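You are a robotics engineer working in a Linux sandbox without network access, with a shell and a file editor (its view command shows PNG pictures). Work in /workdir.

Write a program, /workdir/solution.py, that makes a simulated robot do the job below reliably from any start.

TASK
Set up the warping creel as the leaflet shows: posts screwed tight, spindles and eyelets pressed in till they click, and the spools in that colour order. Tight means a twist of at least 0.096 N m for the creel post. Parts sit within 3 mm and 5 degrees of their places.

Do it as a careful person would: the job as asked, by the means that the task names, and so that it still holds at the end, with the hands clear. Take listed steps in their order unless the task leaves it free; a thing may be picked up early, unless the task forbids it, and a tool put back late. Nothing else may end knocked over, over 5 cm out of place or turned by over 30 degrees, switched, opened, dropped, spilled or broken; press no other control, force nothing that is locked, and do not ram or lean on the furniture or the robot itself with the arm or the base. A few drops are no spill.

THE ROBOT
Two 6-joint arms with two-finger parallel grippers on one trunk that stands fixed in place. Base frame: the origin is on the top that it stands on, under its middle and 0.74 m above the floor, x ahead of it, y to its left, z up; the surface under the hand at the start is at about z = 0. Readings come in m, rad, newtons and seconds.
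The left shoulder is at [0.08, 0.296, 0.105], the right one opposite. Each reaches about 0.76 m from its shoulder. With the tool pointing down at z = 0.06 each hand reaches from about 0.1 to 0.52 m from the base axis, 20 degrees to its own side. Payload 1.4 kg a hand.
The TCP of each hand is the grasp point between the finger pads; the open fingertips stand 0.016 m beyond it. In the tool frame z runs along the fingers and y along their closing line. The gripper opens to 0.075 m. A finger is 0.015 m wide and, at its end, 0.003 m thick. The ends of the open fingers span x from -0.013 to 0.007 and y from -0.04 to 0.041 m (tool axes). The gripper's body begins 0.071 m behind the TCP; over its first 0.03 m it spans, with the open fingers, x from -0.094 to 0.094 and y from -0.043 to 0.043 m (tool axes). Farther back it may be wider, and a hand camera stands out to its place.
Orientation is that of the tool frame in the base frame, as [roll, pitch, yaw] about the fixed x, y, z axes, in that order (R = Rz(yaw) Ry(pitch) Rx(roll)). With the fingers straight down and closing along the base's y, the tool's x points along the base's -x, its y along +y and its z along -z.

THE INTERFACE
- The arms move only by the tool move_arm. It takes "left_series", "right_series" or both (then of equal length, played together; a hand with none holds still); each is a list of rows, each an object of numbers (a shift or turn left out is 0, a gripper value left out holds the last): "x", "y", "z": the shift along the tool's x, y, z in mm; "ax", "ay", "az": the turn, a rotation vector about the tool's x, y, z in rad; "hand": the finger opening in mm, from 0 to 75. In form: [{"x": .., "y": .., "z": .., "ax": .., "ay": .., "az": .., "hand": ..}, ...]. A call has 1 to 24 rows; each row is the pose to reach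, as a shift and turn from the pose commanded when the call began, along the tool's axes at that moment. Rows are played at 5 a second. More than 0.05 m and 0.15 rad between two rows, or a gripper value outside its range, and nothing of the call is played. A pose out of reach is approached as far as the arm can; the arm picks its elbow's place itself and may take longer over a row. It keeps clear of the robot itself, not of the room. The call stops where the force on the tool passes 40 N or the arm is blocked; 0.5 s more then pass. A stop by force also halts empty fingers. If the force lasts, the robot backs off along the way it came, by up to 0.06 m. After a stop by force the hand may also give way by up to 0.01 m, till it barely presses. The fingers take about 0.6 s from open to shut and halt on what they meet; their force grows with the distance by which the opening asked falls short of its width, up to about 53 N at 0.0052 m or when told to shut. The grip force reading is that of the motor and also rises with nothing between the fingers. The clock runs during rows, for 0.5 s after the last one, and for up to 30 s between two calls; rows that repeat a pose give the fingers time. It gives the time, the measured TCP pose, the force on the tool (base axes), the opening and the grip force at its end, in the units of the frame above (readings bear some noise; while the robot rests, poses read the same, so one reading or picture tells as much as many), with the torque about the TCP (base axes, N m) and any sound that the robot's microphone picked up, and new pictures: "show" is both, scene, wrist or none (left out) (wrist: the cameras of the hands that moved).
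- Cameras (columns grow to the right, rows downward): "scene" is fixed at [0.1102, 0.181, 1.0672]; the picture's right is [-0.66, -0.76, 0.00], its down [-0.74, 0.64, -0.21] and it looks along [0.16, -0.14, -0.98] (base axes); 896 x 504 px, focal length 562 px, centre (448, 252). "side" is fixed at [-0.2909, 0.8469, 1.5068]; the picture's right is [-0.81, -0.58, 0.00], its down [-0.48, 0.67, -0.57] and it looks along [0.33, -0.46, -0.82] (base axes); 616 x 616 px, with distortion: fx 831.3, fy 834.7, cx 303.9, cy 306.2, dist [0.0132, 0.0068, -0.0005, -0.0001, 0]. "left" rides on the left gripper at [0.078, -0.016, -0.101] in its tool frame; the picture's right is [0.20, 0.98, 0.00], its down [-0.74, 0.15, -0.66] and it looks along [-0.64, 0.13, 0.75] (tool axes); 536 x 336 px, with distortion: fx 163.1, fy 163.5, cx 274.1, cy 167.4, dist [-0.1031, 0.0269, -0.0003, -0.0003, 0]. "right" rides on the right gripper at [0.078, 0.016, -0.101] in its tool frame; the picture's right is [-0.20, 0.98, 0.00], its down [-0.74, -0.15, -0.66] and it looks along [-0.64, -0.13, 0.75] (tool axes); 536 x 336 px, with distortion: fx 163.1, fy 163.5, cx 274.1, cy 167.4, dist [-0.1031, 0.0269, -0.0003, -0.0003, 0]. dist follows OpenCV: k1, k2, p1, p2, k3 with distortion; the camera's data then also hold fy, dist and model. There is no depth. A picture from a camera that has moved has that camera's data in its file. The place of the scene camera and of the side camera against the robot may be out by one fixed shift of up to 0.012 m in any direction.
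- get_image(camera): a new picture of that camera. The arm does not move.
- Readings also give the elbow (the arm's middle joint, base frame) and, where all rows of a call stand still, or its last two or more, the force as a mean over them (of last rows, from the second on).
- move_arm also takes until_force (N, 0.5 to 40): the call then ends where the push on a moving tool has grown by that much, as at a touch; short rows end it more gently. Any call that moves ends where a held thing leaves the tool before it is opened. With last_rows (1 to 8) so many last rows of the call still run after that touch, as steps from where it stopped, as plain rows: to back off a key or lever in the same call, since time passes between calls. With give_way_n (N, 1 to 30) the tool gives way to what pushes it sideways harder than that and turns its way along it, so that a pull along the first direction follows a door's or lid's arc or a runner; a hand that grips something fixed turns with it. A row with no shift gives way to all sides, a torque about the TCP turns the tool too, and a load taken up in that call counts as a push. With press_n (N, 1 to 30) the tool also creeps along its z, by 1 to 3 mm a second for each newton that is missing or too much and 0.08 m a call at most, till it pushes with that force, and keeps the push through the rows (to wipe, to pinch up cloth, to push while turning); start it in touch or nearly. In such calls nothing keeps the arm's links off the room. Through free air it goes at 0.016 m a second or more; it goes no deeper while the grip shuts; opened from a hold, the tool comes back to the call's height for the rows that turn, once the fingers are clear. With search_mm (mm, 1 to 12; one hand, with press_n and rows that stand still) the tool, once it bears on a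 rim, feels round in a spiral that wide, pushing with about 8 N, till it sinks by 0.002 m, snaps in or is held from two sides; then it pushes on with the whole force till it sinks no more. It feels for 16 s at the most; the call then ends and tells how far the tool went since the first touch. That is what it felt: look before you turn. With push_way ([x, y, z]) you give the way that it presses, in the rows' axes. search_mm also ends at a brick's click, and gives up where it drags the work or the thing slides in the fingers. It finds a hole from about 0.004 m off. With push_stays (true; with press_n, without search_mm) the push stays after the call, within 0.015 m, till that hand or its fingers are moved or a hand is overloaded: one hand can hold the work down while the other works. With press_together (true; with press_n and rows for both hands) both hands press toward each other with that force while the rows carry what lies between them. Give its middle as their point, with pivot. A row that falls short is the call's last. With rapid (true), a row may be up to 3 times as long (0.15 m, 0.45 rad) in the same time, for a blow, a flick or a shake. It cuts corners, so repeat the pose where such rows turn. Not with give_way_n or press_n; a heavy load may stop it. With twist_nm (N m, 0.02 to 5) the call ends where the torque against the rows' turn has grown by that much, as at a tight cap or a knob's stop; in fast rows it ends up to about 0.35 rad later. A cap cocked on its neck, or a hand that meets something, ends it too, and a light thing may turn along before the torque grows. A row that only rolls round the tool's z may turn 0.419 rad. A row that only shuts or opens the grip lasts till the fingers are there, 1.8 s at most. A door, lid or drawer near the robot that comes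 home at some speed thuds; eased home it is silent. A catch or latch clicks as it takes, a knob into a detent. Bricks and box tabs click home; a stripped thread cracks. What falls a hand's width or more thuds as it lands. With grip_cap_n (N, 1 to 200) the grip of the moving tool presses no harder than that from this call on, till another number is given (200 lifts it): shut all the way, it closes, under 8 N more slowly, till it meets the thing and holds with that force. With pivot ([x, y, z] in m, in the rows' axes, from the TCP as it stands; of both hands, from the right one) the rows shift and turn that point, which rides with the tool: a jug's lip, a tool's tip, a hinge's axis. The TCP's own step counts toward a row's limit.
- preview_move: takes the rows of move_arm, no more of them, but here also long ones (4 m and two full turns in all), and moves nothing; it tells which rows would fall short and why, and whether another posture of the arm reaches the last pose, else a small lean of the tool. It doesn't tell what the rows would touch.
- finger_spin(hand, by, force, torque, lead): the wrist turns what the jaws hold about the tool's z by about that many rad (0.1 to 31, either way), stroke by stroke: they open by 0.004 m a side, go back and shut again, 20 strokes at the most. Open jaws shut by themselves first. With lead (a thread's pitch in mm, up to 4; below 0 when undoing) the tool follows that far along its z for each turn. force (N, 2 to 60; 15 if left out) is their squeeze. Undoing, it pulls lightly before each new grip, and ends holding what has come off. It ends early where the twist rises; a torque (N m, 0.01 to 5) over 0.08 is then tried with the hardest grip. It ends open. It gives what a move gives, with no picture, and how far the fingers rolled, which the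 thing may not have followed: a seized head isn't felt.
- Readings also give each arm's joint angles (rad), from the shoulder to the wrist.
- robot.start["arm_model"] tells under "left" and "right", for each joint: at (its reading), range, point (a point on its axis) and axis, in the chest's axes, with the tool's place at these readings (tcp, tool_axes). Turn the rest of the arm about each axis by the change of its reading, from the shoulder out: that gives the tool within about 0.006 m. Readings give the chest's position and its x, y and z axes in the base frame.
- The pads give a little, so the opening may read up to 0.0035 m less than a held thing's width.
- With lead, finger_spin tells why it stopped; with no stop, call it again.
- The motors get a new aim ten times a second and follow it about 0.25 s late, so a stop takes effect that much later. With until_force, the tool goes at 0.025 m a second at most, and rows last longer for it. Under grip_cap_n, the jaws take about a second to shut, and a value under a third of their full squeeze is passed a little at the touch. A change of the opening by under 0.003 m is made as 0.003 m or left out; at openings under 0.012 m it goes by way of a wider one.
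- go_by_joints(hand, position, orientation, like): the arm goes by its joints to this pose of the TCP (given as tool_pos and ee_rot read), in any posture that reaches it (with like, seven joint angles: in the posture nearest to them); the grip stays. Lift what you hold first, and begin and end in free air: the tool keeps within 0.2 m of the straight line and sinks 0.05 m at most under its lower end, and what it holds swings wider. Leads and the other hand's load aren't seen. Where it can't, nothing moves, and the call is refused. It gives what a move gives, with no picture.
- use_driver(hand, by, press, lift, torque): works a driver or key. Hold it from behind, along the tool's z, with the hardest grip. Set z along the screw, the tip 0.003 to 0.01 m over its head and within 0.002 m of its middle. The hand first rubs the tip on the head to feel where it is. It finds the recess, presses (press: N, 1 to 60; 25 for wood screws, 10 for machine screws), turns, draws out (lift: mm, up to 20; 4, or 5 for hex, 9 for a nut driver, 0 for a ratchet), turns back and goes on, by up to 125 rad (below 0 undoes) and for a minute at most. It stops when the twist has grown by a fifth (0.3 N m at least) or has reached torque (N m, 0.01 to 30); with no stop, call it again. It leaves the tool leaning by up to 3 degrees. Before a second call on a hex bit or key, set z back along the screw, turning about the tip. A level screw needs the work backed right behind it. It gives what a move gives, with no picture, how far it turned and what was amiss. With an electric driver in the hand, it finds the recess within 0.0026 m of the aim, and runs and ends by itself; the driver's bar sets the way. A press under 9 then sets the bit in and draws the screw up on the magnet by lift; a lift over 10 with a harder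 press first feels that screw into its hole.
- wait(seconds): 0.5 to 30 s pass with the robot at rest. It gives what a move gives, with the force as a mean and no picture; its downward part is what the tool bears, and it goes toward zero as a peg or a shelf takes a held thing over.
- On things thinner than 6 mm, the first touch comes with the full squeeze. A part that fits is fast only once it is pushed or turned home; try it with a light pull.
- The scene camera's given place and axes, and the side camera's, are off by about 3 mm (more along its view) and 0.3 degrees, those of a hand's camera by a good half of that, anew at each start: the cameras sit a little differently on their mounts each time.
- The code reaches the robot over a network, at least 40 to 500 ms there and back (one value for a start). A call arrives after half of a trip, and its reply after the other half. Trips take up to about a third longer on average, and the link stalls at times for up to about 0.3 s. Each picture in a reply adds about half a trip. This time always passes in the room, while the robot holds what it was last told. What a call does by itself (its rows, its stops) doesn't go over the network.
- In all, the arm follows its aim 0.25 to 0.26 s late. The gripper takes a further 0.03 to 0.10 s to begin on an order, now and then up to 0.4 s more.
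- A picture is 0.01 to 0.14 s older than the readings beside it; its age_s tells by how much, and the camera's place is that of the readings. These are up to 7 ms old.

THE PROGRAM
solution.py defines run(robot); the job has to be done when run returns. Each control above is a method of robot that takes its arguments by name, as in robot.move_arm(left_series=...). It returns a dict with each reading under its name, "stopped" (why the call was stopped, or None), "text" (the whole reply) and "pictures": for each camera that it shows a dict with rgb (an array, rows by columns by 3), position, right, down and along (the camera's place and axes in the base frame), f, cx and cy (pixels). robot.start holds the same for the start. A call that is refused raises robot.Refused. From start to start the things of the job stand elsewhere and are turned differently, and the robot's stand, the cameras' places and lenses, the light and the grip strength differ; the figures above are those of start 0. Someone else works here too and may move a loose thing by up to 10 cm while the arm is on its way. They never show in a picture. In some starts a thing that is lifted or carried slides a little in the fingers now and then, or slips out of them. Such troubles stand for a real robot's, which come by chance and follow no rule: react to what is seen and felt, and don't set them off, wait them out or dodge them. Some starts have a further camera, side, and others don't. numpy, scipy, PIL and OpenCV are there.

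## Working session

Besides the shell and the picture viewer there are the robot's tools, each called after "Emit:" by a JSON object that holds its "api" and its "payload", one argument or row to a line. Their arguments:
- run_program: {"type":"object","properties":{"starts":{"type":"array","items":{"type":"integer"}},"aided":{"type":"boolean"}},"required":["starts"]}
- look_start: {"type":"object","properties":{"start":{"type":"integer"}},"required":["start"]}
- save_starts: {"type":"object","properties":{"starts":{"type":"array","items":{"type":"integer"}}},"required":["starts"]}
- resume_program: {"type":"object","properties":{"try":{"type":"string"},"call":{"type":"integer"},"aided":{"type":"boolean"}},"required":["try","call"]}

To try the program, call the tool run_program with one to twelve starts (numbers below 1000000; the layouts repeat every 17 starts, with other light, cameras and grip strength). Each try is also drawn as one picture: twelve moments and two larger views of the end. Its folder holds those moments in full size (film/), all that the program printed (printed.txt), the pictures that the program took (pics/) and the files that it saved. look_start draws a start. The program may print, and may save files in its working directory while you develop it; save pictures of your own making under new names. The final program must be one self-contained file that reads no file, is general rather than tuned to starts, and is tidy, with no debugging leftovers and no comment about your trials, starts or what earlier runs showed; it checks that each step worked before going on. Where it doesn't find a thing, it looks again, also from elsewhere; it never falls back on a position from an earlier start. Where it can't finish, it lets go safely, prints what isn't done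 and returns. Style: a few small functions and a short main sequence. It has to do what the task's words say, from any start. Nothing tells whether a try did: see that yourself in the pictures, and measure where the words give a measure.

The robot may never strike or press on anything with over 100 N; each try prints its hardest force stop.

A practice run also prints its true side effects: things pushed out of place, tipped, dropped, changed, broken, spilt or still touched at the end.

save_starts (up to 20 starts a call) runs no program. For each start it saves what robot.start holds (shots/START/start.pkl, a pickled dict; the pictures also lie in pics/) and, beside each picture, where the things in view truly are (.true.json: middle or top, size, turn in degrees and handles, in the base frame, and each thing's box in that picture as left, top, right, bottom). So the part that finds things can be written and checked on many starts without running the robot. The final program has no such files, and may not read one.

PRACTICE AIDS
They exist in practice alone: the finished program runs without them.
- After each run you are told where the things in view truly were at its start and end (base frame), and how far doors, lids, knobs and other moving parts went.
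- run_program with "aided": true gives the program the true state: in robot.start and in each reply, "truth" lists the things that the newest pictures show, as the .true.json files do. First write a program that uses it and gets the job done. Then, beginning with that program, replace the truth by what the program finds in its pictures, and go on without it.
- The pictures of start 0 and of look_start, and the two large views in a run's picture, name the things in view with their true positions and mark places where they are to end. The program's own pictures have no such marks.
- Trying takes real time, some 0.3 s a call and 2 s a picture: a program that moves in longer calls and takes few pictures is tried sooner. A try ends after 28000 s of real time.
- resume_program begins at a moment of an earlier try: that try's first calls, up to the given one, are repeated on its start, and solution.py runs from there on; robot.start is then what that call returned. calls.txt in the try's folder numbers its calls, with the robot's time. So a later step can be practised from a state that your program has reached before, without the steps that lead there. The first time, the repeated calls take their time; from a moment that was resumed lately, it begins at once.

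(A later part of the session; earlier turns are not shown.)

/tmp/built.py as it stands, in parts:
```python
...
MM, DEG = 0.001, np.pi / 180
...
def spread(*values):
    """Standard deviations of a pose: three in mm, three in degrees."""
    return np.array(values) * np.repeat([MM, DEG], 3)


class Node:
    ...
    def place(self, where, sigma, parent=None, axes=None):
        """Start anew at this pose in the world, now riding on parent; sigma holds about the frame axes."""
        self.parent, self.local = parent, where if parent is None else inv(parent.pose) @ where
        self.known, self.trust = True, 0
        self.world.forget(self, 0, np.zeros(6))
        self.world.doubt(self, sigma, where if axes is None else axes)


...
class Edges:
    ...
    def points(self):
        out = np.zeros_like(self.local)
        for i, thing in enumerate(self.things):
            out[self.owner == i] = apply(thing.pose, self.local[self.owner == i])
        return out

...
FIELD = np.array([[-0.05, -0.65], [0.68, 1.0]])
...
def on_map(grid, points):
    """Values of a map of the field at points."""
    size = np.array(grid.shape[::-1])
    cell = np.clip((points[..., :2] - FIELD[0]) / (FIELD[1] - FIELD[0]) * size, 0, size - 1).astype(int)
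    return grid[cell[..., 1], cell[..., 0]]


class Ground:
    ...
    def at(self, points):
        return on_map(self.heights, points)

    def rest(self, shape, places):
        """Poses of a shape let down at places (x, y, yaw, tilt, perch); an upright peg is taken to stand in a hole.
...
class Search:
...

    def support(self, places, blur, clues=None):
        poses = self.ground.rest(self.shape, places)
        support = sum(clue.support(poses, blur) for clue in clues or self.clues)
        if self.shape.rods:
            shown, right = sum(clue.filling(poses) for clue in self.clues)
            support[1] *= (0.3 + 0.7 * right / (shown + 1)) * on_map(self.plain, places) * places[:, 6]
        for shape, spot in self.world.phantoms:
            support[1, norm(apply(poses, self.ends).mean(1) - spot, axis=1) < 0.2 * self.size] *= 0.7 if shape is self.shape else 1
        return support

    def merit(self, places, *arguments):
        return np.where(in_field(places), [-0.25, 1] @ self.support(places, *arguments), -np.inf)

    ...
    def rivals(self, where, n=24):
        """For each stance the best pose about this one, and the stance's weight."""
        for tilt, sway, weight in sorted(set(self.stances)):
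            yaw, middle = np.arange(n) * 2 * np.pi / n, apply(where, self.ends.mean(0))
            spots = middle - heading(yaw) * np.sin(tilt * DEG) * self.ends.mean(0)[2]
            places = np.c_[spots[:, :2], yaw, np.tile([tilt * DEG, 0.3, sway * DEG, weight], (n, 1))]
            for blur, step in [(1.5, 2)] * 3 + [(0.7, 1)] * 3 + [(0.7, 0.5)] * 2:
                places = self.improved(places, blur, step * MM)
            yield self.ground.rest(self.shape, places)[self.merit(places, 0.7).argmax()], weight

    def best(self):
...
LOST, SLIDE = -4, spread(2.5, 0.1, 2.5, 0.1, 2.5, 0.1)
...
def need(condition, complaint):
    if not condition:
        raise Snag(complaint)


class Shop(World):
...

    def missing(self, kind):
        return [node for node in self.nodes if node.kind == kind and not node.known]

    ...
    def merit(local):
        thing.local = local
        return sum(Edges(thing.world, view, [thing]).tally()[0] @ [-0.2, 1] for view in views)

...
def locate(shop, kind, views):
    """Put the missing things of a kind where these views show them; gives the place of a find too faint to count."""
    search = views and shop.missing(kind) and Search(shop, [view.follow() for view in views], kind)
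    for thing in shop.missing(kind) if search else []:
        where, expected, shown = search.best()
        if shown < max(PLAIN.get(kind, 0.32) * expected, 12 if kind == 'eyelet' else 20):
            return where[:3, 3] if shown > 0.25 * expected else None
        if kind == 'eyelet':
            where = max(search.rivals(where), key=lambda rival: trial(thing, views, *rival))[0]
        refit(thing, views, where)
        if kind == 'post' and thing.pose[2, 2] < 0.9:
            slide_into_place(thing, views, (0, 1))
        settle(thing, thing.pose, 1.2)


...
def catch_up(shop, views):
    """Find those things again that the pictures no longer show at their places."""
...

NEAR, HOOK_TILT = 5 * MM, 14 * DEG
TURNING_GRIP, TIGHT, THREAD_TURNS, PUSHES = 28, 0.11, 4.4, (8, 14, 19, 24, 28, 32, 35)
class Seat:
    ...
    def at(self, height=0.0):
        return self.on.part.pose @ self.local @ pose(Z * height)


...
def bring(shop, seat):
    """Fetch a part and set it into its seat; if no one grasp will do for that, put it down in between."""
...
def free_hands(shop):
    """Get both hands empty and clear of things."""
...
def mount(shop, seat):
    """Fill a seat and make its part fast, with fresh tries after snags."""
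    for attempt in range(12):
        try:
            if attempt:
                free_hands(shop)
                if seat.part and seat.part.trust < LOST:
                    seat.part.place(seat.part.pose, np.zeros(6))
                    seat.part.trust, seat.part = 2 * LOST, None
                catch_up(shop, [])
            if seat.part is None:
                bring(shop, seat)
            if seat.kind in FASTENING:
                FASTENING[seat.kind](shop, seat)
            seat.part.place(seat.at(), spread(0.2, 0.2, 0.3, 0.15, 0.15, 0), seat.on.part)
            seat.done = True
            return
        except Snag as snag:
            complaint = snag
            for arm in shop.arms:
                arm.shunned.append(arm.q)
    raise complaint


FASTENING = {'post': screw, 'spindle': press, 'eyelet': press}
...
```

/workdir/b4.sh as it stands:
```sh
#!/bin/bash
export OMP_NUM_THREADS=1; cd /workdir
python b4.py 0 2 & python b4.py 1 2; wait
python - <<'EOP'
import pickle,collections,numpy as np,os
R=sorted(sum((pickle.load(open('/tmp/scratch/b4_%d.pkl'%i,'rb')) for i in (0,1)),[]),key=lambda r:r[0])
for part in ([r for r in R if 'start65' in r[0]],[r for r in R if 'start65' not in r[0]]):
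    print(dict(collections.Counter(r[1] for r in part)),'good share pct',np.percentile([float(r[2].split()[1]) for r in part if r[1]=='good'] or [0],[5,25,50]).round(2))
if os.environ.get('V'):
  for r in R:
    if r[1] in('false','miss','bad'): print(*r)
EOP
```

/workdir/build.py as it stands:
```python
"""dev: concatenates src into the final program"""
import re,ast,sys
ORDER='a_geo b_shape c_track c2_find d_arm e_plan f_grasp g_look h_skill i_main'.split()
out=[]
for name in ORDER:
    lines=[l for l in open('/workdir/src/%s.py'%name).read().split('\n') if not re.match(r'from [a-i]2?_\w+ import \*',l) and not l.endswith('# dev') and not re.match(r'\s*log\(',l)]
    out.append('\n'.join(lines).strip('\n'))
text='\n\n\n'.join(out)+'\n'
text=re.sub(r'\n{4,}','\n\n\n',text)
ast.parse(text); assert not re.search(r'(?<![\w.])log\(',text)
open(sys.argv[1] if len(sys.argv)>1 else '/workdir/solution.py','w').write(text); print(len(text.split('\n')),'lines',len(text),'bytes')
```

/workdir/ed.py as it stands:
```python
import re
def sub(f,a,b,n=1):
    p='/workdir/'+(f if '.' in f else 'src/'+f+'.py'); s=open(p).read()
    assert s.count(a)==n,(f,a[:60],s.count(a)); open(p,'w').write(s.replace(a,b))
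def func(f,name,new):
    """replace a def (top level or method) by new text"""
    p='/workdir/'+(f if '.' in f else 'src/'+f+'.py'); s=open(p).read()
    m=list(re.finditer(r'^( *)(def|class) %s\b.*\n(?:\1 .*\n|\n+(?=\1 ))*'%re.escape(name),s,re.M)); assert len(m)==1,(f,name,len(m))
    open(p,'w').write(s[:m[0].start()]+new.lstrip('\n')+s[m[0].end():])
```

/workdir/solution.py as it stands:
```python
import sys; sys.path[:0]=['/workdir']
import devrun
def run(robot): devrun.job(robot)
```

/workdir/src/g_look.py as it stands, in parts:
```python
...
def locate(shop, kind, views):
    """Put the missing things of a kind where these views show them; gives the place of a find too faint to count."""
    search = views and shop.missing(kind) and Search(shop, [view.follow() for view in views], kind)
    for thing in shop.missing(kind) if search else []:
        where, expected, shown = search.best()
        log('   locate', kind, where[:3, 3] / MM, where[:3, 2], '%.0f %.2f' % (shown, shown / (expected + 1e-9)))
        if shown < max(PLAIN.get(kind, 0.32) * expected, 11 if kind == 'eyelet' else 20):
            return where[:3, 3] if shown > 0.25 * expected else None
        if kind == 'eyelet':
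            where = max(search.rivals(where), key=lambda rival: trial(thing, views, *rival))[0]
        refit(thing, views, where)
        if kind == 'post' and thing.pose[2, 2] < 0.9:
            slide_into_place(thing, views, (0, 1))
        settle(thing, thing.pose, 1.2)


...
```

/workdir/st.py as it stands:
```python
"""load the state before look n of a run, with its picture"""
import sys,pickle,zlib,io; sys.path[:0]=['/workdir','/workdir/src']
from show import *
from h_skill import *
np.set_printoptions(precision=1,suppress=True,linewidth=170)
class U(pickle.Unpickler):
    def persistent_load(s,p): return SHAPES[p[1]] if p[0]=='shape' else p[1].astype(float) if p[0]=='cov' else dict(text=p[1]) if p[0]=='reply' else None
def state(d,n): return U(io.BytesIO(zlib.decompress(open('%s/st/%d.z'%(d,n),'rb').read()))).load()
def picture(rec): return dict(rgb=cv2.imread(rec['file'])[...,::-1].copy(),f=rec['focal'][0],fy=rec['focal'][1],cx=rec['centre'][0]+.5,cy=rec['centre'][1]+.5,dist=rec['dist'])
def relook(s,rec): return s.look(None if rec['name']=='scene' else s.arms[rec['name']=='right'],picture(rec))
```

```bash
cd /workdir; V=1 ./b4.sh | grep -v -E "bad .* \[ ?[34]\. +-?[012]\. +-?[01]\.\] -?[0-9]+$"
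```

```text
{'good': 11, 'bad': 18, 'false': 3, 'good_far': 2, 'bad_far': 3, 'miss': 4} good share pct [0.44 0.5  0.5 ]
{'good': 85, 'bad': 13, 'miss': 5, 'false': 7, 'good_far': 4, 'bad_far': 3} good share pct [0.43 0.54 0.6 ]
022_start52 710 bad 22 0.53 [-1. -0. -3.] -1
022_start52 817 bad 13 0.50 [ 1.  2. -3.] -3
022_start53 709 miss 7 0.27 [295. -95.  18.]
022_start57 706 bad 17 0.49 [2. 1. 6.] -16
022_start57 819 bad 21 0.52 [  5.  -3. -11.] -90
022_start57 819 false 12 0.40 [445. -36.   7.]
022_start57 867 bad 15 0.57 [  7.  -3. -11.] -90
022_start58 768 bad 32 0.69 [ 1. -4.  0.] -2
022_start58 768 bad 29 0.67 [ 1. -3. -1.] 0
022_start59 665 bad 19 0.50 [  3.   2. -10.] -90
022_start59 665 false 15 0.53 [   7. -643.    9.]
022_start59 669 miss 13 0.34 [ 289. -285.   17.]
022_start59 788 false 12 0.43 [ 555. -640.   -1.]
027_start61 700 bad 22 0.43 [ 1. -1. -0.] 34
027_start62 783 false 14 0.48 [ 453. -246.   18.]
027_start63 646 false 11 0.60 [393.  -7.  17.]
027_start63 646 miss 7 0.59 [181.  10.  25.]
027_start63 718 false 14 0.42 [402. -10.  17.]
027_start63 718 miss 10 0.45 [264.  24.  18.]
027_start64 724 bad 12 0.46 [ 2. -1.  7.] 0
027_start65 1317 false 12 0.50 [399. -93.  18.]
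027_start65 1776 bad 13 0.45 [-1. -9.  2.] 0
027_start65 2035 bad 13 0.48 [  4.   4. -11.] -90
027_start65 2301 false 13 0.49 [ 526. -320.   10.]
027_start65 2301 miss 13 0.49 [320. -92.  18.]
027_start65 2766 miss 10 0.39 [320. -92.  18.]
027_start65 652 miss 8 0.49 [213.   9.  18.]
027_start65 742 bad 15 0.42 [  7.  -8. -11.] -90
027_start65 856 miss 11 0.46 [320. -92.  18.]
027_start65 936 bad 17 0.39 [  4.   0. -11.] -90
027_start65 936 bad 15 0.40 [-6. -8. -1.] -16
027_start65 976 false 12 0.57 [ 355. -105.   17.]
027_start65 976 bad 13 0.43 [ 7. -2. -1.] -16
027_start66 623 false 11 0.59 [ 512. -295.   -1.]
027_start66 730 bad 14 0.45 [-1. -3. -1.] -16
027_start67 637 miss 13 0.36 [304. -88.  18.]
027_start69 657 bad 17 0.54 [-0.  4. -3.] -3
```

```bash
cd /workdir; export OMP_NUM_THREADS=1; python - <<'EOF'
from ed import *
sub('c2_find',"""* on_map(self.plain, places) * places[:, 6]
            support[1, (poses[:, 2, 2] > 0.8) & (poses[:, 2, 3] < 0.02)] *= 0.4 if self.ends[0, 2] < 0 else 1
""","""* on_map(self.plain, places) * places[:, 6] * self.odds(poses)
""")
sub('c2_find',"""    def support(self, places, blur, clues=None):""","""    def odds(self, poses):
        \"\"\"A peg is unlikely to stand upright where the ground is too low to have a hole.\"\"\"
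        return np.where((poses[..., 2, 2] > 0.8) & (poses[..., 2, 3] < 0.02) & (self.ends[0, 2] < 0), 0.3, 1)

    def support(self, places, blur, clues=None):""")
sub('c2_find',"""            yield self.ground.rest(self.shape, places)[self.merit(places, 0.7).argmax()], weight
""","""            rival = self.ground.rest(self.shape, places)[self.merit(places, 0.7).argmax()]
            yield rival, weight * self.odds(rival)
""")
sub('g_look',"11 if kind == 'eyelet' else 20","12 if kind == 'eyelet' else 20")
sub('c2_find',"cell = np.clip((points[..., :2] - FIELD[0])","cell = np.clip((np.nan_to_num(points[..., :2]) - FIELD[0])")
func('h_skill','mount','''
def recover(shop, seat):
    """After a snag, empty the hands and find again what has left its place."""
    free_hands(shop)
    if seat.part and seat.part.trust < LOST:
        seat.part.place(seat.part.pose, np.zeros(6))
        seat.part.trust, seat.part = 2 * LOST, None
    catch_up(shop, [])


def mount(shop, seat):
    """Fill a seat and make its part fast, with fresh tries after snags."""
    deadline = shop.clock() + PATIENCE
    for attempt in itertools.count():
        try:
            if attempt:
                recover(shop, seat)
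            if seat.part is None:
                bring(shop, seat)
            if seat.kind in FASTENING:
                FASTENING[seat.kind](shop, seat)
            seat.part.place(seat.at(), spread(0.2, 0.2, 0.3, 0.15, 0.15, 0), seat.on.part)
            seat.done = True
            return
        except (Snag, ValueError, shop.robot.Refused) as snag:
            log('SNAG', snag, '' if isinstance(snag, Snag) else __import__('traceback').format_exc())
            need(attempt < 15 and shop.clock() < deadline, str(snag))
            for arm in shop.arms:
                arm.shunned.append(arm.q)
''')
sub('h_skill',"NEAR, HOOK_TILT = 5 * MM, 14 * DEG","NEAR, HOOK_TILT, PATIENCE = 5 * MM, 14 * DEG, 2400")
sub('g_look',"""    def missing(self, kind):""","""    def clock(self):
        return self.arms[0].reply['t']

    def missing(self, kind):""")
sub('i_main',"    except Snag as snag:","    except (Snag, ValueError, robot.Refused) as snag:")
sub('build.py',"ast.parse(text);","names=[t.id for n in ast.parse(text).body if isinstance(n,ast.Assign) for x in n.targets for t in ast.walk(x) if isinstance(t,ast.Name)]+[n.name for n in ast.parse(text).body if hasattr(n,'name')]\nassert len(names)==len(set(names)),[n for n in names if names.count(n)>1]\nprint('unused:',[n for n in names if len(re.findall(r'\\b%s\\b'%n,text))<2])\n")
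sub('build.py',"\n assert not","\nassert not")
EOF
python build.py /tmp/built.py; sed -i 's/    s.__dict__.setdefault(.phantoms.,\[\]); s.phantoms.clear()/    s.__dict__.setdefault("phantoms",[]); s.phantoms.clear()/' b4.py; V=1 ./b4.sh | grep -v -E "bad .* \[ ?[34]\. +-?[012]\. +-?[01]\.\] -?[0-9]+$" | grep -v false
```

```text
unused: ['POST_PLACES']
2215 lines 113868 bytes
022_start52 710 bad 23 0.56 [-1. -0. -3.] -2
022_start53 709 miss 6 0.27 [295. -95.  18.]
022_start57 706 bad 17 0.51 [1. 0. 4.] -6
022_start57 819 bad 22 0.53 [ 6. -5.  1.] -16
022_start57 867 bad 15 0.57 [ 6. -1. -0.] 0
022_start58 768 bad 30 0.70 [ 0. -3.  1.] -2
022_start58 768 bad 29 0.68 [ 1. -3. -1.] 0
022_start59 665 bad 19 0.50 [1. 4. 4.] 90
022_start59 669 miss 13 0.34 [ 289. -285.   17.]
027_start60 736 miss 17 0.36 [ 390. -306.   18.]
027_start61 700 bad 22 0.42 [ 1. -1. -1.] 34
027_start63 646 miss 11 0.60 [181.  10.  25.]
027_start63 718 miss 10 0.45 [264.  24.  18.]
027_start64 724 bad 12 0.46 [ 2. -1.  7.] 0
027_start65 1776 bad 13 0.45 [-1. -9.  2.] 0
027_start65 2301 miss 13 0.49 [320. -92.  18.]
027_start65 2766 miss 10 0.39 [320. -92.  18.]
027_start65 652 miss 8 0.49 [213.   9.  18.]
027_start65 742 bad 14 0.42 [10.  5. 12.] -9
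027_start65 856 miss 11 0.46 [320. -92.  18.]
027_start65 936 bad 18 0.40 [ 4. -9. -1.] -12
027_start65 936 bad 16 0.42 [ 5. -9.  1.] -25
027_start65 976 bad 13 0.43 [ 7. -2. -1.] -16
027_start67 637 miss 14 0.35 [304. -88.  18.]
```

```bash
cd /workdir; ls; wc -l src/*.py; cat build.py; grep -n POST_PLACES src/*.py
```

```text
__pycache__
aid.py
arm0.py
b1.py
b2.py
b3.py
b4.py
b4.sh
build.py
cam.py
cmp.py
d1.py
d10.py
d11.py
d12.py
d13.py
d2.py
d3.py
d4.py
d5.py
d6.py
d7.py
d8.py
d9.py
data
dev.py
devrun.py
dims.py
ds.py
e1.py
e2.py
e3.py
e4.py
e5.py
e6.py
e7.py
ed.py
gv.py
kin.py
lab.py
last.sh
lc.sh
lg.sh
mont.py
mv.py
old_g_skill.txt
ov.py
p1.py
p2.py
p3.py
p4.py
p5.py
p6.py
pics
runs
shots
show.py
solution.py
src
src_019
src_027
st.py
start0
stub.py
study.py
study2.py
study3.py
study4.py
study5.py
t1.py
t10.py
t11.py
t12.py
t13.py
t14.py
t2.py
t3.py
t4.py
t5.py
t6.py
t7.py
t8.py
t9.py
tr.py
v
vis.py
   102 src/a_geo.py
   219 src/b_shape.py
   252 src/c2_find.py
   344 src/c_track.py
   195 src/d_arm.py
   179 src/e_plan.py
   218 src/f_grasp.py
   296 src/g_look.py
   421 src/h_skill.py
    16 src/i_main.py
  2242 total
"""dev: concatenates src into the final program"""
import re,ast,sys
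ORDER='a_geo b_shape c_track c2_find d_arm e_plan f_grasp g_look h_skill i_main'.split()
out=[]
for name in ORDER:
    lines=[l for l in open('/workdir/src/%s.py'%name).read().split('\n') if not re.match(r'from [a-i]2?_\w+ import \*',l) and not l.endswith('# dev') and not re.match(r'\s*log\(',l)]
    out.append('\n'.join(lines).strip('\n'))
text='\n\n\n'.join(out)+'\n'
text=re.sub(r'\n{4,}','\n\n\n',text)
names=[t.id for n in ast.parse(text).body if isinstance(n,ast.Assign) for x in n.targets for t in ast.walk(x) if isinstance(t,ast.Name)]+[n.name for n in ast.parse(text).body if hasattr(n,'name')]
assert len(names)==len(set(names)),[n for n in names if names.count(n)>1]
print('unused:',[n for n in names if len(re.findall(r'\b%s\b'%n,text))<2])
assert not re.search(r'(?<![\w.])log\(',text)
open(sys.argv[1] if len(sys.argv)>1 else '/workdir/solution.py','w').write(text); print(len(text.split('\n')),'lines',len(text),'bytes')
src/b_shape.py:171:POST_PLACES = ((0.045, 0), (0.045, -0.07))
```

```bash
cd /workdir; sed -n 165,175p src/b_shape.py; sed -i '/^POST_PLACES/d' src/b_shape.py; python build.py; cat src/a_geo.py src/b_shape.py
```

```text
        corners = np.array([(0, left, low), (0, right, low), (0, right, high), (0, left, high)])
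        for a, b in zip(corners, np.roll(corners, -1, 0)):
            shape.line(a, b, -X, -X)
    return shape


POST_PLACES = ((0.045, 0), (0.045, -0.07))
SPINDLE_PLACES = tuple((x, y) for x in (-0.115, -0.045) for y in (0, -0.07))
EYELET_PLACES = tuple((-0.105, y) for y in (-0.069, -0.023, 0.023, 0.069))
SHAPES = {
    'base': base_shape(),
unused: []
2214 lines 113825 bytes
import itertools
from collections import namedtuple
from functools import cached_property

import cv2
import numpy as np
from scipy.sparse.csgraph import dijkstra
from scipy.spatial.transform import Rotation

# ---------------------------------------------------------------- geometry and kinematics

X, Y, Z = np.eye(3)
MM, DEG = 0.001, np.pi / 180
inv, norm = np.linalg.inv, np.linalg.norm


def log(*words):  # dev
    log.out(*words)  # dev
log.out = print  # dev


def unit(v):
    return v / np.maximum(norm(v, axis=-1, keepdims=True), 1e-12)


def pose(shift=(0, 0, 0), turn=(0, 0, 0)):
    """4x4 pose(s) from shift(s) and rotation vector(s)."""
    shift, turn = np.broadcast_arrays(np.asarray(shift, float), np.asarray(turn, float))
    out = np.zeros(shift.shape[:-1] + (4, 4))
    out[..., :3, :3] = Rotation.from_rotvec(turn.reshape(-1, 3).copy()).as_matrix().reshape(out[..., :3, :3].shape)
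    out[..., :3, 3], out[..., 3, 3] = shift, 1
    return out


def frame(origin, x, z):
    """Pose with this z axis and its x axis as near to x as can be."""
    z = unit(np.asarray(z, float))
    y = unit(np.cross(z, x))
    return np.vstack([np.column_stack([np.cross(y, z), y, z, origin]), [0, 0, 0, 1]])


def twist(m):
    """Shift and rotation vector of a pose."""
    return np.r_[m[:3, 3], Rotation.from_matrix(m[:3, :3]).as_rotvec()]


def apply(m, points):
    return np.asarray(points, float) @ np.swapaxes(m[..., :3, :3], -1, -2) + (m[..., None, :3, 3] if m.ndim > 2 else m[:3, 3])


def about_z(angles):
    return pose((0, 0, 0), Z * np.asarray(angles)[..., None])


def heading(angle):
    return np.stack([np.cos(angle), np.sin(angle), np.zeros_like(angle)], -1)


SHOULDER = {'left': np.array([0.06, 0.3, 0.105]), 'right': np.array([0.06, -0.3, 0.105])}
AXES = np.array([Z, Y, Y, Y, -Z, X])
LINKS = np.array([[0, 0, 0], [0.02, 0, 0], [0, 0, 0.264], [0.245, 0, 0.06], [0.074, 0, 0], [0, 0, 0]])
TOOL = frame([0.1663, 0, -0.044], -Z, X)
LOW = np.array([-2.5, -1.536, -1.536, -1.536, -1.536, -2.059])
HIGH = np.array([2.5, 2.059, 1.45, 1.536, 1.536, 2.059])


def link_frames(q, side):
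    """Frames of the six links and of the tool at joint angles q (..., 6)."""
    q = np.asarray(q, float)
    m, out = pose(SHOULDER[side]), []
    for i in range(6):
        m = m @ pose(LINKS[i], q[..., i, None] * AXES[i])
        out.append(m)
    return out + [m @ TOOL]


def forward(q, side):
    return link_frames(q, side)[-1]


def inverse(m, side):
    """Joint angles (elbow up) for tool pose(s) m; NaN where out of reach."""
    x, z = m[..., :3, 0], m[..., :3, 2]
    wrist = m[..., :3, 3] + TOOL[2, 3] * x - TOOL[0, 3] * z - SHOULDER[side]
    yaw = np.arctan2(wrist[..., 1], wrist[..., 0])
    c, s = np.cos(yaw), np.sin(yaw)
    pitch = np.arctan2(-z[..., 2], z[..., 0] * c + z[..., 1] * s)
    out = np.hypot(wrist[..., 0], wrist[..., 1]) - LINKS[1, 0] - LINKS[4, 0] * np.cos(pitch)
    up = wrist[..., 2] + LINKS[4, 0] * np.sin(pitch)
    a, b, d = norm(LINKS[2]), norm(LINKS[3]), np.hypot(out, up)
    with np.errstate(invalid='ignore'):
        shoulder = np.arctan2(out, up) - np.arccos((a * a + d * d - b * b) / (2 * a * d))
        elbow = np.arccos((d * d - a * a - b * b) / (2 * a * b)) - np.arctan2(LINKS[3, 0], LINKS[3, 2])
    top = np.stack([np.sin(pitch) * c, np.sin(pitch) * s, np.cos(pitch)], -1)
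    return np.stack([yaw, shoulder, elbow, (pitch - shoulder - elbow + np.pi) % (2 * np.pi) - np.pi,
                     np.arcsin(np.clip(z[..., 0] * s - z[..., 1] * c, -1, 1)),
                     np.arctan2(-(np.cross(top, x) * z).sum(-1), -(top * x).sum(-1))], -1)


def joint_room(q):
    """Angle left to the nearest joint limit; negative if beyond it or out of reach."""
    return np.nan_to_num(np.minimum(q - LOW, HIGH - q).min(-1), nan=-1)
from a_geo import *

# ---------------------------------------------------------------- shapes of the things

PALETTE = {'table': (70, 95, 75), 'cherry': (172, 98, 55), 'birch': (178, 152, 108), 'china': (215, 205, 195),
           'label': (205, 192, 165), 'hole': (40, 25, 15), 'blue': (35, 68, 140), 'white': (195, 180, 145),
           'red': (160, 35, 25), 'yellow': (205, 150, 20), 'steel': (105, 100, 92), 'unknown': (0, 0, 0)}
COLOUR = {name: i for i, name in enumerate(PALETTE)}
ROW = (0.099, 0.033, -0.033, -0.099)
POST_ROW = (0.142, -0.142)
BASE_TOP, POST_HEIGHT, RAIL_HEIGHT, TRAY_FLOOR = 0.034, 0.149, 0.02, 0.008


class Shape:
    """Solid boxes and rods (about the z axis), with the edges that show in a picture."""

    def __init__(self, colour, spacing=4 * MM, steel_below=-np.inf):
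        self.colour, self.spacing, self.seen, self.steel_below = COLOUR[colour], spacing, colour != 'unknown', steel_below
        self.boxes, self.rods, self.edges = [], [], np.zeros((0, 13))

    def edge(self, points, tangent, face_a, face_b, mark=-1):
        rows = np.hstack(np.broadcast_arrays(points, tangent, face_a, face_b))
        self.edges = np.vstack([self.edges, np.c_[rows, np.full(len(rows), mark)]])

    def line(self, a, b, face_a, face_b, mark=-1):
        n = max(2, int(norm(b - a) / self.spacing))
        self.edge(a + (b - a) * ((np.arange(n) + 0.5) / n)[:, None], unit(b - a), face_a, face_b, mark)

    def outline(self, lo, hi, z, mark=-1, side=0):
        corners = np.array([[lo[0], lo[1], z], [hi[0], lo[1], z], [hi[0], hi[1], z], [lo[0], hi[1], z]])
        for a, b in zip(corners, np.roll(corners, -1, 0)):
            outward = np.cross(unit(b - a), Z)
            self.line(a, b, outward if side else Z, side * Z if side else Z, mark)
        return corners

    def box(self, lo, hi, solid=True, seen=True):
        if solid:
            self.boxes.append(np.array([lo, hi], float))
        if seen:
            self.outline(lo, hi, hi[2], side=1)
            for corner in self.outline(lo, hi, lo[2], side=-1):
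                sign = np.sign(corner - np.add(lo, hi) / 2)
                self.line(corner, corner + Z * (hi[2] - lo[2]), X * sign, Y * sign)
        return self

    def circle(self, centre, radius, side=0, mark=-1):
        n = int(np.clip(4 * np.pi * radius / self.spacing, 12, 28))
        out = np.array([heading(a) for a in np.arange(n) * 2 * np.pi / n])
        self.edge(centre + radius * out, np.cross(Z, out), out if side else Z, side * Z if side else Z, mark)

    def rod(self, z0, z1, radius, bevel=0.0):
        self.rods.append(np.array([z0, z1, radius, bevel]))
        self.circle(z0 * Z, radius - bevel, side=-1)
        self.circle(z1 * Z, radius - bevel, side=1)
        return self

    def holes(self, places, z, radius):
        for x, y in places:
            self.circle(np.array([x, y, z - 0.3 * MM]), radius, mark=COLOUR['hole'])
        return self

    def flanks(self, eye):
        """Edge points where the rods turn away from an eye at this place."""
        rows = [self.edges[:0]]
        for z0, z1, radius, bevel in self.rods:
            n = max(2, int((z1 - z0) / self.spacing))
            heights = np.interp((np.arange(n) + 0.5) / n, [0, 1], [z0 + bevel, z1 - bevel])
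            swing = np.arccos(min(1, radius / max(np.hypot(eye[0], eye[1]), 1e-9)))
            for sign in (1, -1):
                out = heading(np.arctan2(eye[1], eye[0]) + sign * swing)
                rows.append(np.c_[radius * out + heights[:, None] * Z,
                                  np.tile(np.r_[Z, unit(eye * [1, 1, 0]), out, -1], (n, 1))])
        return np.vstack(rows)

    def edges_from(self, eye):
        """Edge points that face an eye at this place: point, tangent, two face normals and mark."""
        rows = np.vstack([self.edges, self.flanks(eye)])
        sight = unit(eye - rows[:, :3])
        return rows[np.maximum((sight * rows[:, 6:9]).sum(1), (sight * rows[:, 9:12]).sum(1)) > 0.12]

    @cached_property
    def sketch(self):
        """A few points of the outline as seen from along x; each tangent is as long as the piece that it stands for."""
        rows = np.vstack([self.edges, self.flanks(9 * X)])
        if self.rods:
            rows = rows[self.distance(rows[:, :3] + MM * (rows[:, 6:9] + rows[:, 9:12])) > 0]
            rows[:, 3:6] *= np.where(rows[:, 5:6] == 0, np.hypot(rows[:, :1], rows[:, 1:2]).clip(0, 0.02) * 0.3 / self.spacing, 1)
        every = len(rows) // 70 + 1
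        rows[:, 3:6] *= every * self.spacing
        return rows[::every]

    @cached_property
    def core(self):
        """A few points well inside the rods."""
        return np.array([Z * (z0 + share * (z1 - z0)) + 0.55 * radius * heading(8 * share + i)
                         for i, (z0, z1, radius, _) in enumerate(self.rods) for share in (0.2, 0.5, 0.8)])

    def distance(self, p):
        """Signed distance of points from the solid."""
        best = np.full(p.shape[:-1], 9.0)
        for lo, hi in self.boxes:
            d = np.maximum(lo - p, p - hi)
            best = np.minimum(best, norm(np.maximum(d, 0), axis=-1) + np.minimum(d.max(-1), 0))
        for z0, z1, radius, _ in self.rods:
            a, b = np.hypot(p[..., 0], p[..., 1]) - radius, np.maximum(z0 - p[..., 2], p[..., 2] - z1)
            best = np.minimum(best, np.hypot(np.maximum(a, 0), np.maximum(b, 0)) + np.minimum(np.maximum(a, b), 0))
        return best

    def entry(self, eye, rays, skin=0.0):
        """How far rays from an eye run till they enter the solid less its skin; inf if they miss."""
        best = np.full(len(rays), np.inf)
        rays = np.where(np.abs(rays) < 1e-9, 1e-9, rays)
        for lo, hi in self.boxes:
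            a, b = (lo + skin - eye) / rays, (hi - skin - eye) / rays
            near, far = np.minimum(a, b).max(1), np.maximum(a, b).min(1)
            best = np.where((near < far) & (near > 0), np.minimum(best, near), best)
        for z0, z1, radius, bevel in self.rods:
            flat = rays[:, 0] ** 2 + rays[:, 1] ** 2
            middle = -(rays[:, :2] @ eye[:2]) / flat
            square = middle ** 2 - (eye[:2] @ eye[:2] - (radius - skin - bevel * (skin > 0)) ** 2) / flat
            half = np.sqrt(np.maximum(square, 0))
            a, b = (z0 + skin - eye[2]) / rays[:, 2], (z1 - skin - eye[2]) / rays[:, 2]
            near, far = np.maximum(middle - half, np.minimum(a, b)), np.minimum(middle + half, np.maximum(a, b))
            best = np.where((near < far) & (near > 0), np.minimum(best, near), best)
        return best

    @cached_property
    def balls(self):
        """Balls (x, y, z, radius) that roughly fill the solid."""
        balls = [(*point, 0) for point in self.edges[::2, :3]]
        for z0, z1, radius, _ in self.rods:
            if z1 - z0 > 2 * radius:
                balls += [(0, 0, z, radius) for z in np.linspace(z0 + radius, z1 - radius, int((z1 - z0) / radius))]
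        return np.array(balls)

    @cached_property
    def bounds(self):
        return np.array([f(np.vstack(self.boxes + [[[-r, -r, a], [r, r, b]] for a, b, r, _ in self.rods]), 0)
                         for f in (np.min, np.max)])


def tray_shape(half_length, block, holes, hole_radius):
    shape, (a, b), rim, top = Shape('birch', 6 * MM), (half_length, 0.11), 0.005, 0.012
    shape.box((-a, -b, 0), (a, b, top), solid=False).box((-a, -b, 0), (a, b, TRAY_FLOOR), seen=False)
    for lo, hi in (((-a, -b), (rim - a, b)), ((a - rim, -b), (a, b)), ((-a, -b), (a, rim - b)), ((-a, b - rim), (a, b))):
        shape.box((*lo, 0), (*hi, top), seen=False)
    return shape.box(*block).holes(holes, block[1][2], hole_radius)


def base_shape():
    shape = Shape('cherry', 5 * MM).box((-0.06, -0.16, 0), (0.06, 0.16, BASE_TOP))
    return shape.holes([(0, y) for y in ROW], BASE_TOP, 0.004).holes([(0, y) for y in POST_ROW], BASE_TOP, 0.0034)


def label_shape():
    shape, lo, hi = Shape('label', 5 * MM), (-0.0548, -0.04, BASE_TOP), (-0.0366, 0.04, BASE_TOP + 0.0008)
    shape.box(lo, hi, seen=False).outline(lo, hi, hi[2])
    return shape


def leaflet_shape():
    shape = Shape('label', 12 * MM)
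    shape.box((0, -0.21, 0), (0.002, 0.21, 0.297), seen=False)
    for left, right, low, high in ((0.21, -0.21, 0, 0.297), (0.1008, -0.1008, 0.138, 0.2666), (-0.1046, -0.196, 0.046, 0.08)):
        corners = np.array([(0, left, low), (0, right, low), (0, right, high), (0, left, high)])
        for a, b in zip(corners, np.roll(corners, -1, 0)):
            shape.line(a, b, -X, -X)
    return shape


SPINDLE_PLACES = tuple((x, y) for x in (-0.115, -0.045) for y in (0, -0.07))
EYELET_PLACES = tuple((-0.105, y) for y in (-0.069, -0.023, 0.023, 0.069))
SHAPES = {
    'base': base_shape(),
    'label': label_shape(),
    'spindle board': tray_shape(0.165, ((-0.14, -0.092, TRAY_FLOOR), (0.07, 0.022, 0.028)), SPINDLE_PLACES, 0.0043),
    'spool board': tray_shape(0.14, ((-0.125, -0.09, TRAY_FLOOR), (-0.085, 0.09, 0.026)), EYELET_PLACES, 0.0065),
    'rail': Shape('cherry').box((-0.156, -0.015, 0), (0.156, 0.015, RAIL_HEIGHT))
                           .holes([(x, 0) for x in ROW], RAIL_HEIGHT, 0.0059),
    'post': Shape('cherry', steel_below=-0.0011).rod(-0.011, -0.001, 0.003).rod(-0.001, POST_HEIGHT, 0.0099).rod(POST_HEIGHT, 0.161, 0.0045),
    'spindle': Shape('birch', 3 * MM).rod(-0.017, 0, 0.004).rod(0, 0.005, 0.014).rod(0.005, 0.093, 0.006),
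    'eyelet': Shape('china', 2 * MM).rod(-0.014, 0, 0.006).rod(0, 0.012, 0.0095),
    'leaflet': leaflet_shape(),
    'wall': Shape('unknown').box((0.11, -1, 0), (0.5, 1, 1), seen=False),
    'unseen': Shape('unknown').box((0.2, -1, 0), (1, 1, 0.2), seen=False).box((0.48, -1, 0), (1, 1, 0.3), seen=False)
                              .box((0.58, -1, 0), (1, 1, 1), seen=False),
    'mast': Shape('unknown').rod(0, 0.045, 0.075).rod(0, 1, 0.045),
    'foot': Shape('unknown').box((-0.042, -0.107, 0), (0.042, 0.107, 0.033), seen=False).rod(0, 0.05, 0.044).rod(0.05, 0.165, 0.057),
    **{colour: Shape(colour).rod(0, 0.072, 0.023, 0.002).holes([(0, 0)], 0.072, 0.007)
       for colour in ('blue', 'white', 'red', 'yellow')},
}


def finger_balls():
    """Balls (x, y, z, radius) that fill one finger, y counted from its pad."""
    balls, z = [], 0.0135
    while z > -0.066:
        radius = np.interp(z, [-0.06, 0.015], [0.0115, 0.0017])
        lo = np.interp(z, [-0.066, -0.05, -0.035, 0.015], [-0.096, -0.07, -0.052, -0.009]) + radius
        hi = 0.006 - radius
        balls += [(x, radius + 0.055 * (0.015 - z), z, radius) for x in np.linspace(lo, hi, 2 + int((hi - lo) / (1.6 * radius + MM)))]
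        z -= 1.3 * radius + MM
    return np.array(balls)


FINGER = finger_balls()
PALM = np.array([(x, y, -0.083, 0.012) for x in np.linspace(-0.086, -0.004, 5) for y in np.linspace(-0.038, 0.038, 5)]
                + [(x, y, -0.072, 0.011) for x in (-0.008, -0.04, -0.07) for y in np.linspace(-0.03, 0.03, 4)]
                + [(-0.044, 0, z, 0.032) for z in (-0.11, -0.135, -0.16)] + [(-0.08, 0, -0.11, 0.022)]
                + [(x, 0, -0.123 + 0.13 * x, 0.013) for x in np.linspace(-0.005, 0.065, 5)])
LINK_BALLS = {1: np.array([(0, 0, z, 0.045) for z in np.linspace(0.08, 0.264, 4)]),
              2: np.array([(0.245 * t, 0, 0.06, 0.04) for t in np.linspace(0, 1, 6)]),
              3: np.array([(0.035, 0, 0.03, 0.045), (0.074, 0, 0.06, 0.04), (0.074, 0, 0, 0.036)])}


def hand_balls(side, opening):
    finger = FINGER + [0, opening / 2, 0, 0]
    return np.vstack([finger, finger * [1, -1, 1, 1], PALM, [0.086, -0.017 if side == 'left' else 0.017, -0.11, 0.018]])
```

Emit:
{"api": "run_program", "payload": {
  "starts": [70,72]
}}

```text
start 70: the program ran to its end; ended at 3013 s after 1484 calls; force stops 0; side effects: none; picture: runs/029_start70/film.png
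truly, at the start (base frame, m): warp spool middle [0.429, -0.241, 0.044], turned 36.0 degrees; warp spool middle [0.456, -0.009, 0.036], turned 11.0 degrees; warp spool middle [0.412, -0.115, 0.044], turned -90.0 degrees; warp spool middle [0.342, -0.16, 0.044], turned -71.0 degrees; guide rail middle [0.357, 0.526, 0.018], turned 0.0 degrees; creel spindle middle [0.286, 0.63, 0.011], turned -119.0 degrees; creel spindle middle [0.199, 0.349, 0.018], turned -142.0 degrees; creel spindle middle [0.377, 0.592, 0.016], turned 22.0 degrees; creel spindle middle [0.435, 0.595, 0.011], turned 71.0 degrees; creel post middle [0.402, 0.39, 0.104], turned -90.0 degrees; creel post middle [0.402, 0.46, 0.104], turned -90.0 degrees; guide eyelet middle [0.209, -0.035, 0.01], turned -1.0 degrees; guide eyelet middle [0.293, -0.1, 0.018], turned -21.0 degrees; guide eyelet middle [0.232, -0.183, 0.025], turned -90.0 degrees; guide eyelet middle [0.265, -0.249, 0.018], turned 73.0 degrees; spindle board middle [0.357, 0.46, 0.014], turned -90.0 degrees
truly, at the end (base frame, m): warp spool middle [0.319, 0.22, 0.075], turned 102.0 degrees; warp spool middle [0.322, 0.152, 0.075], turned 8.0 degrees; warp spool middle [0.325, 0.087, 0.075], turned -87.0 degrees; warp spool middle [0.329, 0.022, 0.075], turned -132.0 degrees; guide rail middle [0.416, 0.151, 0.015], turned -92.0 degrees; creel spindle middle [0.322, 0.153, 0.072], turned -144.0 degrees; creel spindle middle [0.318, 0.219, 0.072], turned -148.0 degrees; creel spindle middle [0.328, 0.021, 0.072], turned 36.0 degrees; creel spindle middle [0.325, 0.087, 0.072], turned 74.0 degrees; creel post middle [0.316, 0.262, 0.109], turned -121.0 degrees; creel post middle [0.331, -0.022, 0.109], turned 178.0 degrees;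 guide eyelet middle [0.429, 0.25, 0.015], turned -92.0 degrees; guide eyelet middle [0.359, 0.072, 0.046], turned 128.0 degrees; guide eyelet middle [0.426, 0.184, 0.015], turned -92.0 degrees; guide eyelet middle [0.394, 0.096, 0.013], turned -28.0 degrees; spindle board middle [0.357, 0.46, 0.014], turned -90.0 degrees
Not finished, as the eyelet did not click. Still to be mounted: eyelet, eyelet.

start 72: the program ran to its end; ended at 2048 s after 880 calls; force stops 0; side effects: none; picture: runs/029_start72/film.png
truly, at the start (base frame, m): warp spool middle [0.365, -0.194, 0.044], turned -86.0 degrees; warp spool middle [0.277, -0.078, 0.044], turned -19.0 degrees; warp spool middle [0.378, -0.106, 0.044], turned 17.0 degrees; warp spool middle [0.269, -0.237, 0.044], turned 79.0 degrees; guide rail middle [0.307, 0.526, 0.018], turned 0.0 degrees; creel spindle middle [0.267, 0.581, 0.017], turned 72.0 degrees; creel spindle middle [0.429, 0.456, 0.02], turned -45.0 degrees; creel spindle middle [0.156, 0.407, 0.02], turned 34.0 degrees; creel spindle middle [0.262, 0.46, 0.067], turned -90.0 degrees; creel post middle [0.352, 0.39, 0.104], turned -90.0 degrees; creel post middle [0.352, 0.46, 0.104], turned -90.0 degrees; guide eyelet middle [0.347, -0.224, 0.017], turned 105.0 degrees; guide eyelet middle [0.322, -0.217, 0.017], turned -5.0 degrees; guide eyelet middle [0.247, -0.175, 0.018], turned -114.0 degrees; guide eyelet middle [0.294, -0.151, 0.018], turned 174.0 degrees; towel middle [0.411, -0.412, 0.02], its own corners [[0.465, -0.498, 0.001], [0.46, -0.4, 0.001], [0.372, -0.345, 0.001], [0.344, -0.416, 0.001]], 17% lying open
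truly, at the end (base frame, m): warp spool middle [0.29, 0.248, 0.075], turned 2.0 degrees; warp spool middle [0.289, 0.182, 0.075], turned 54.0 degrees; warp spool middle [0.288, 0.116, 0.075], turned -15.0 degrees; warp spool middle [0.287, 0.051, 0.075], turned 55.0 degrees; guide rail middle [0.288, 0.149, 0.193], turned -91.0 degrees; creel spindle middle [0.29, 0.249, 0.072], turned -167.0 degrees; creel spindle middle [0.289, 0.183, 0.072], turned -171.0 degrees; creel spindle middle [0.286, 0.051, 0.072], turned 174.0 degrees; creel spindle middle [0.287, 0.117, 0.072], turned -148.0 degrees; creel post middle [0.291, 0.292, 0.109], turned -128.0 degrees; creel post middle [0.285, 0.008, 0.109], turned -171.0 degrees; guide eyelet middle [0.286, 0.05, 0.202], turned 11.0 degrees; guide eyelet middle [0.288, 0.116, 0.202], turned 95.0 degrees; guide eyelet middle [0.29, 0.248, 0.202], turned -61.0 degrees; guide eyelet middle [0.289, 0.182, 0.202], turned -47.0 degrees; spindle board middle [0.307, 0.46, 0.014], turned -90.0 degrees
The creel is set up.
```

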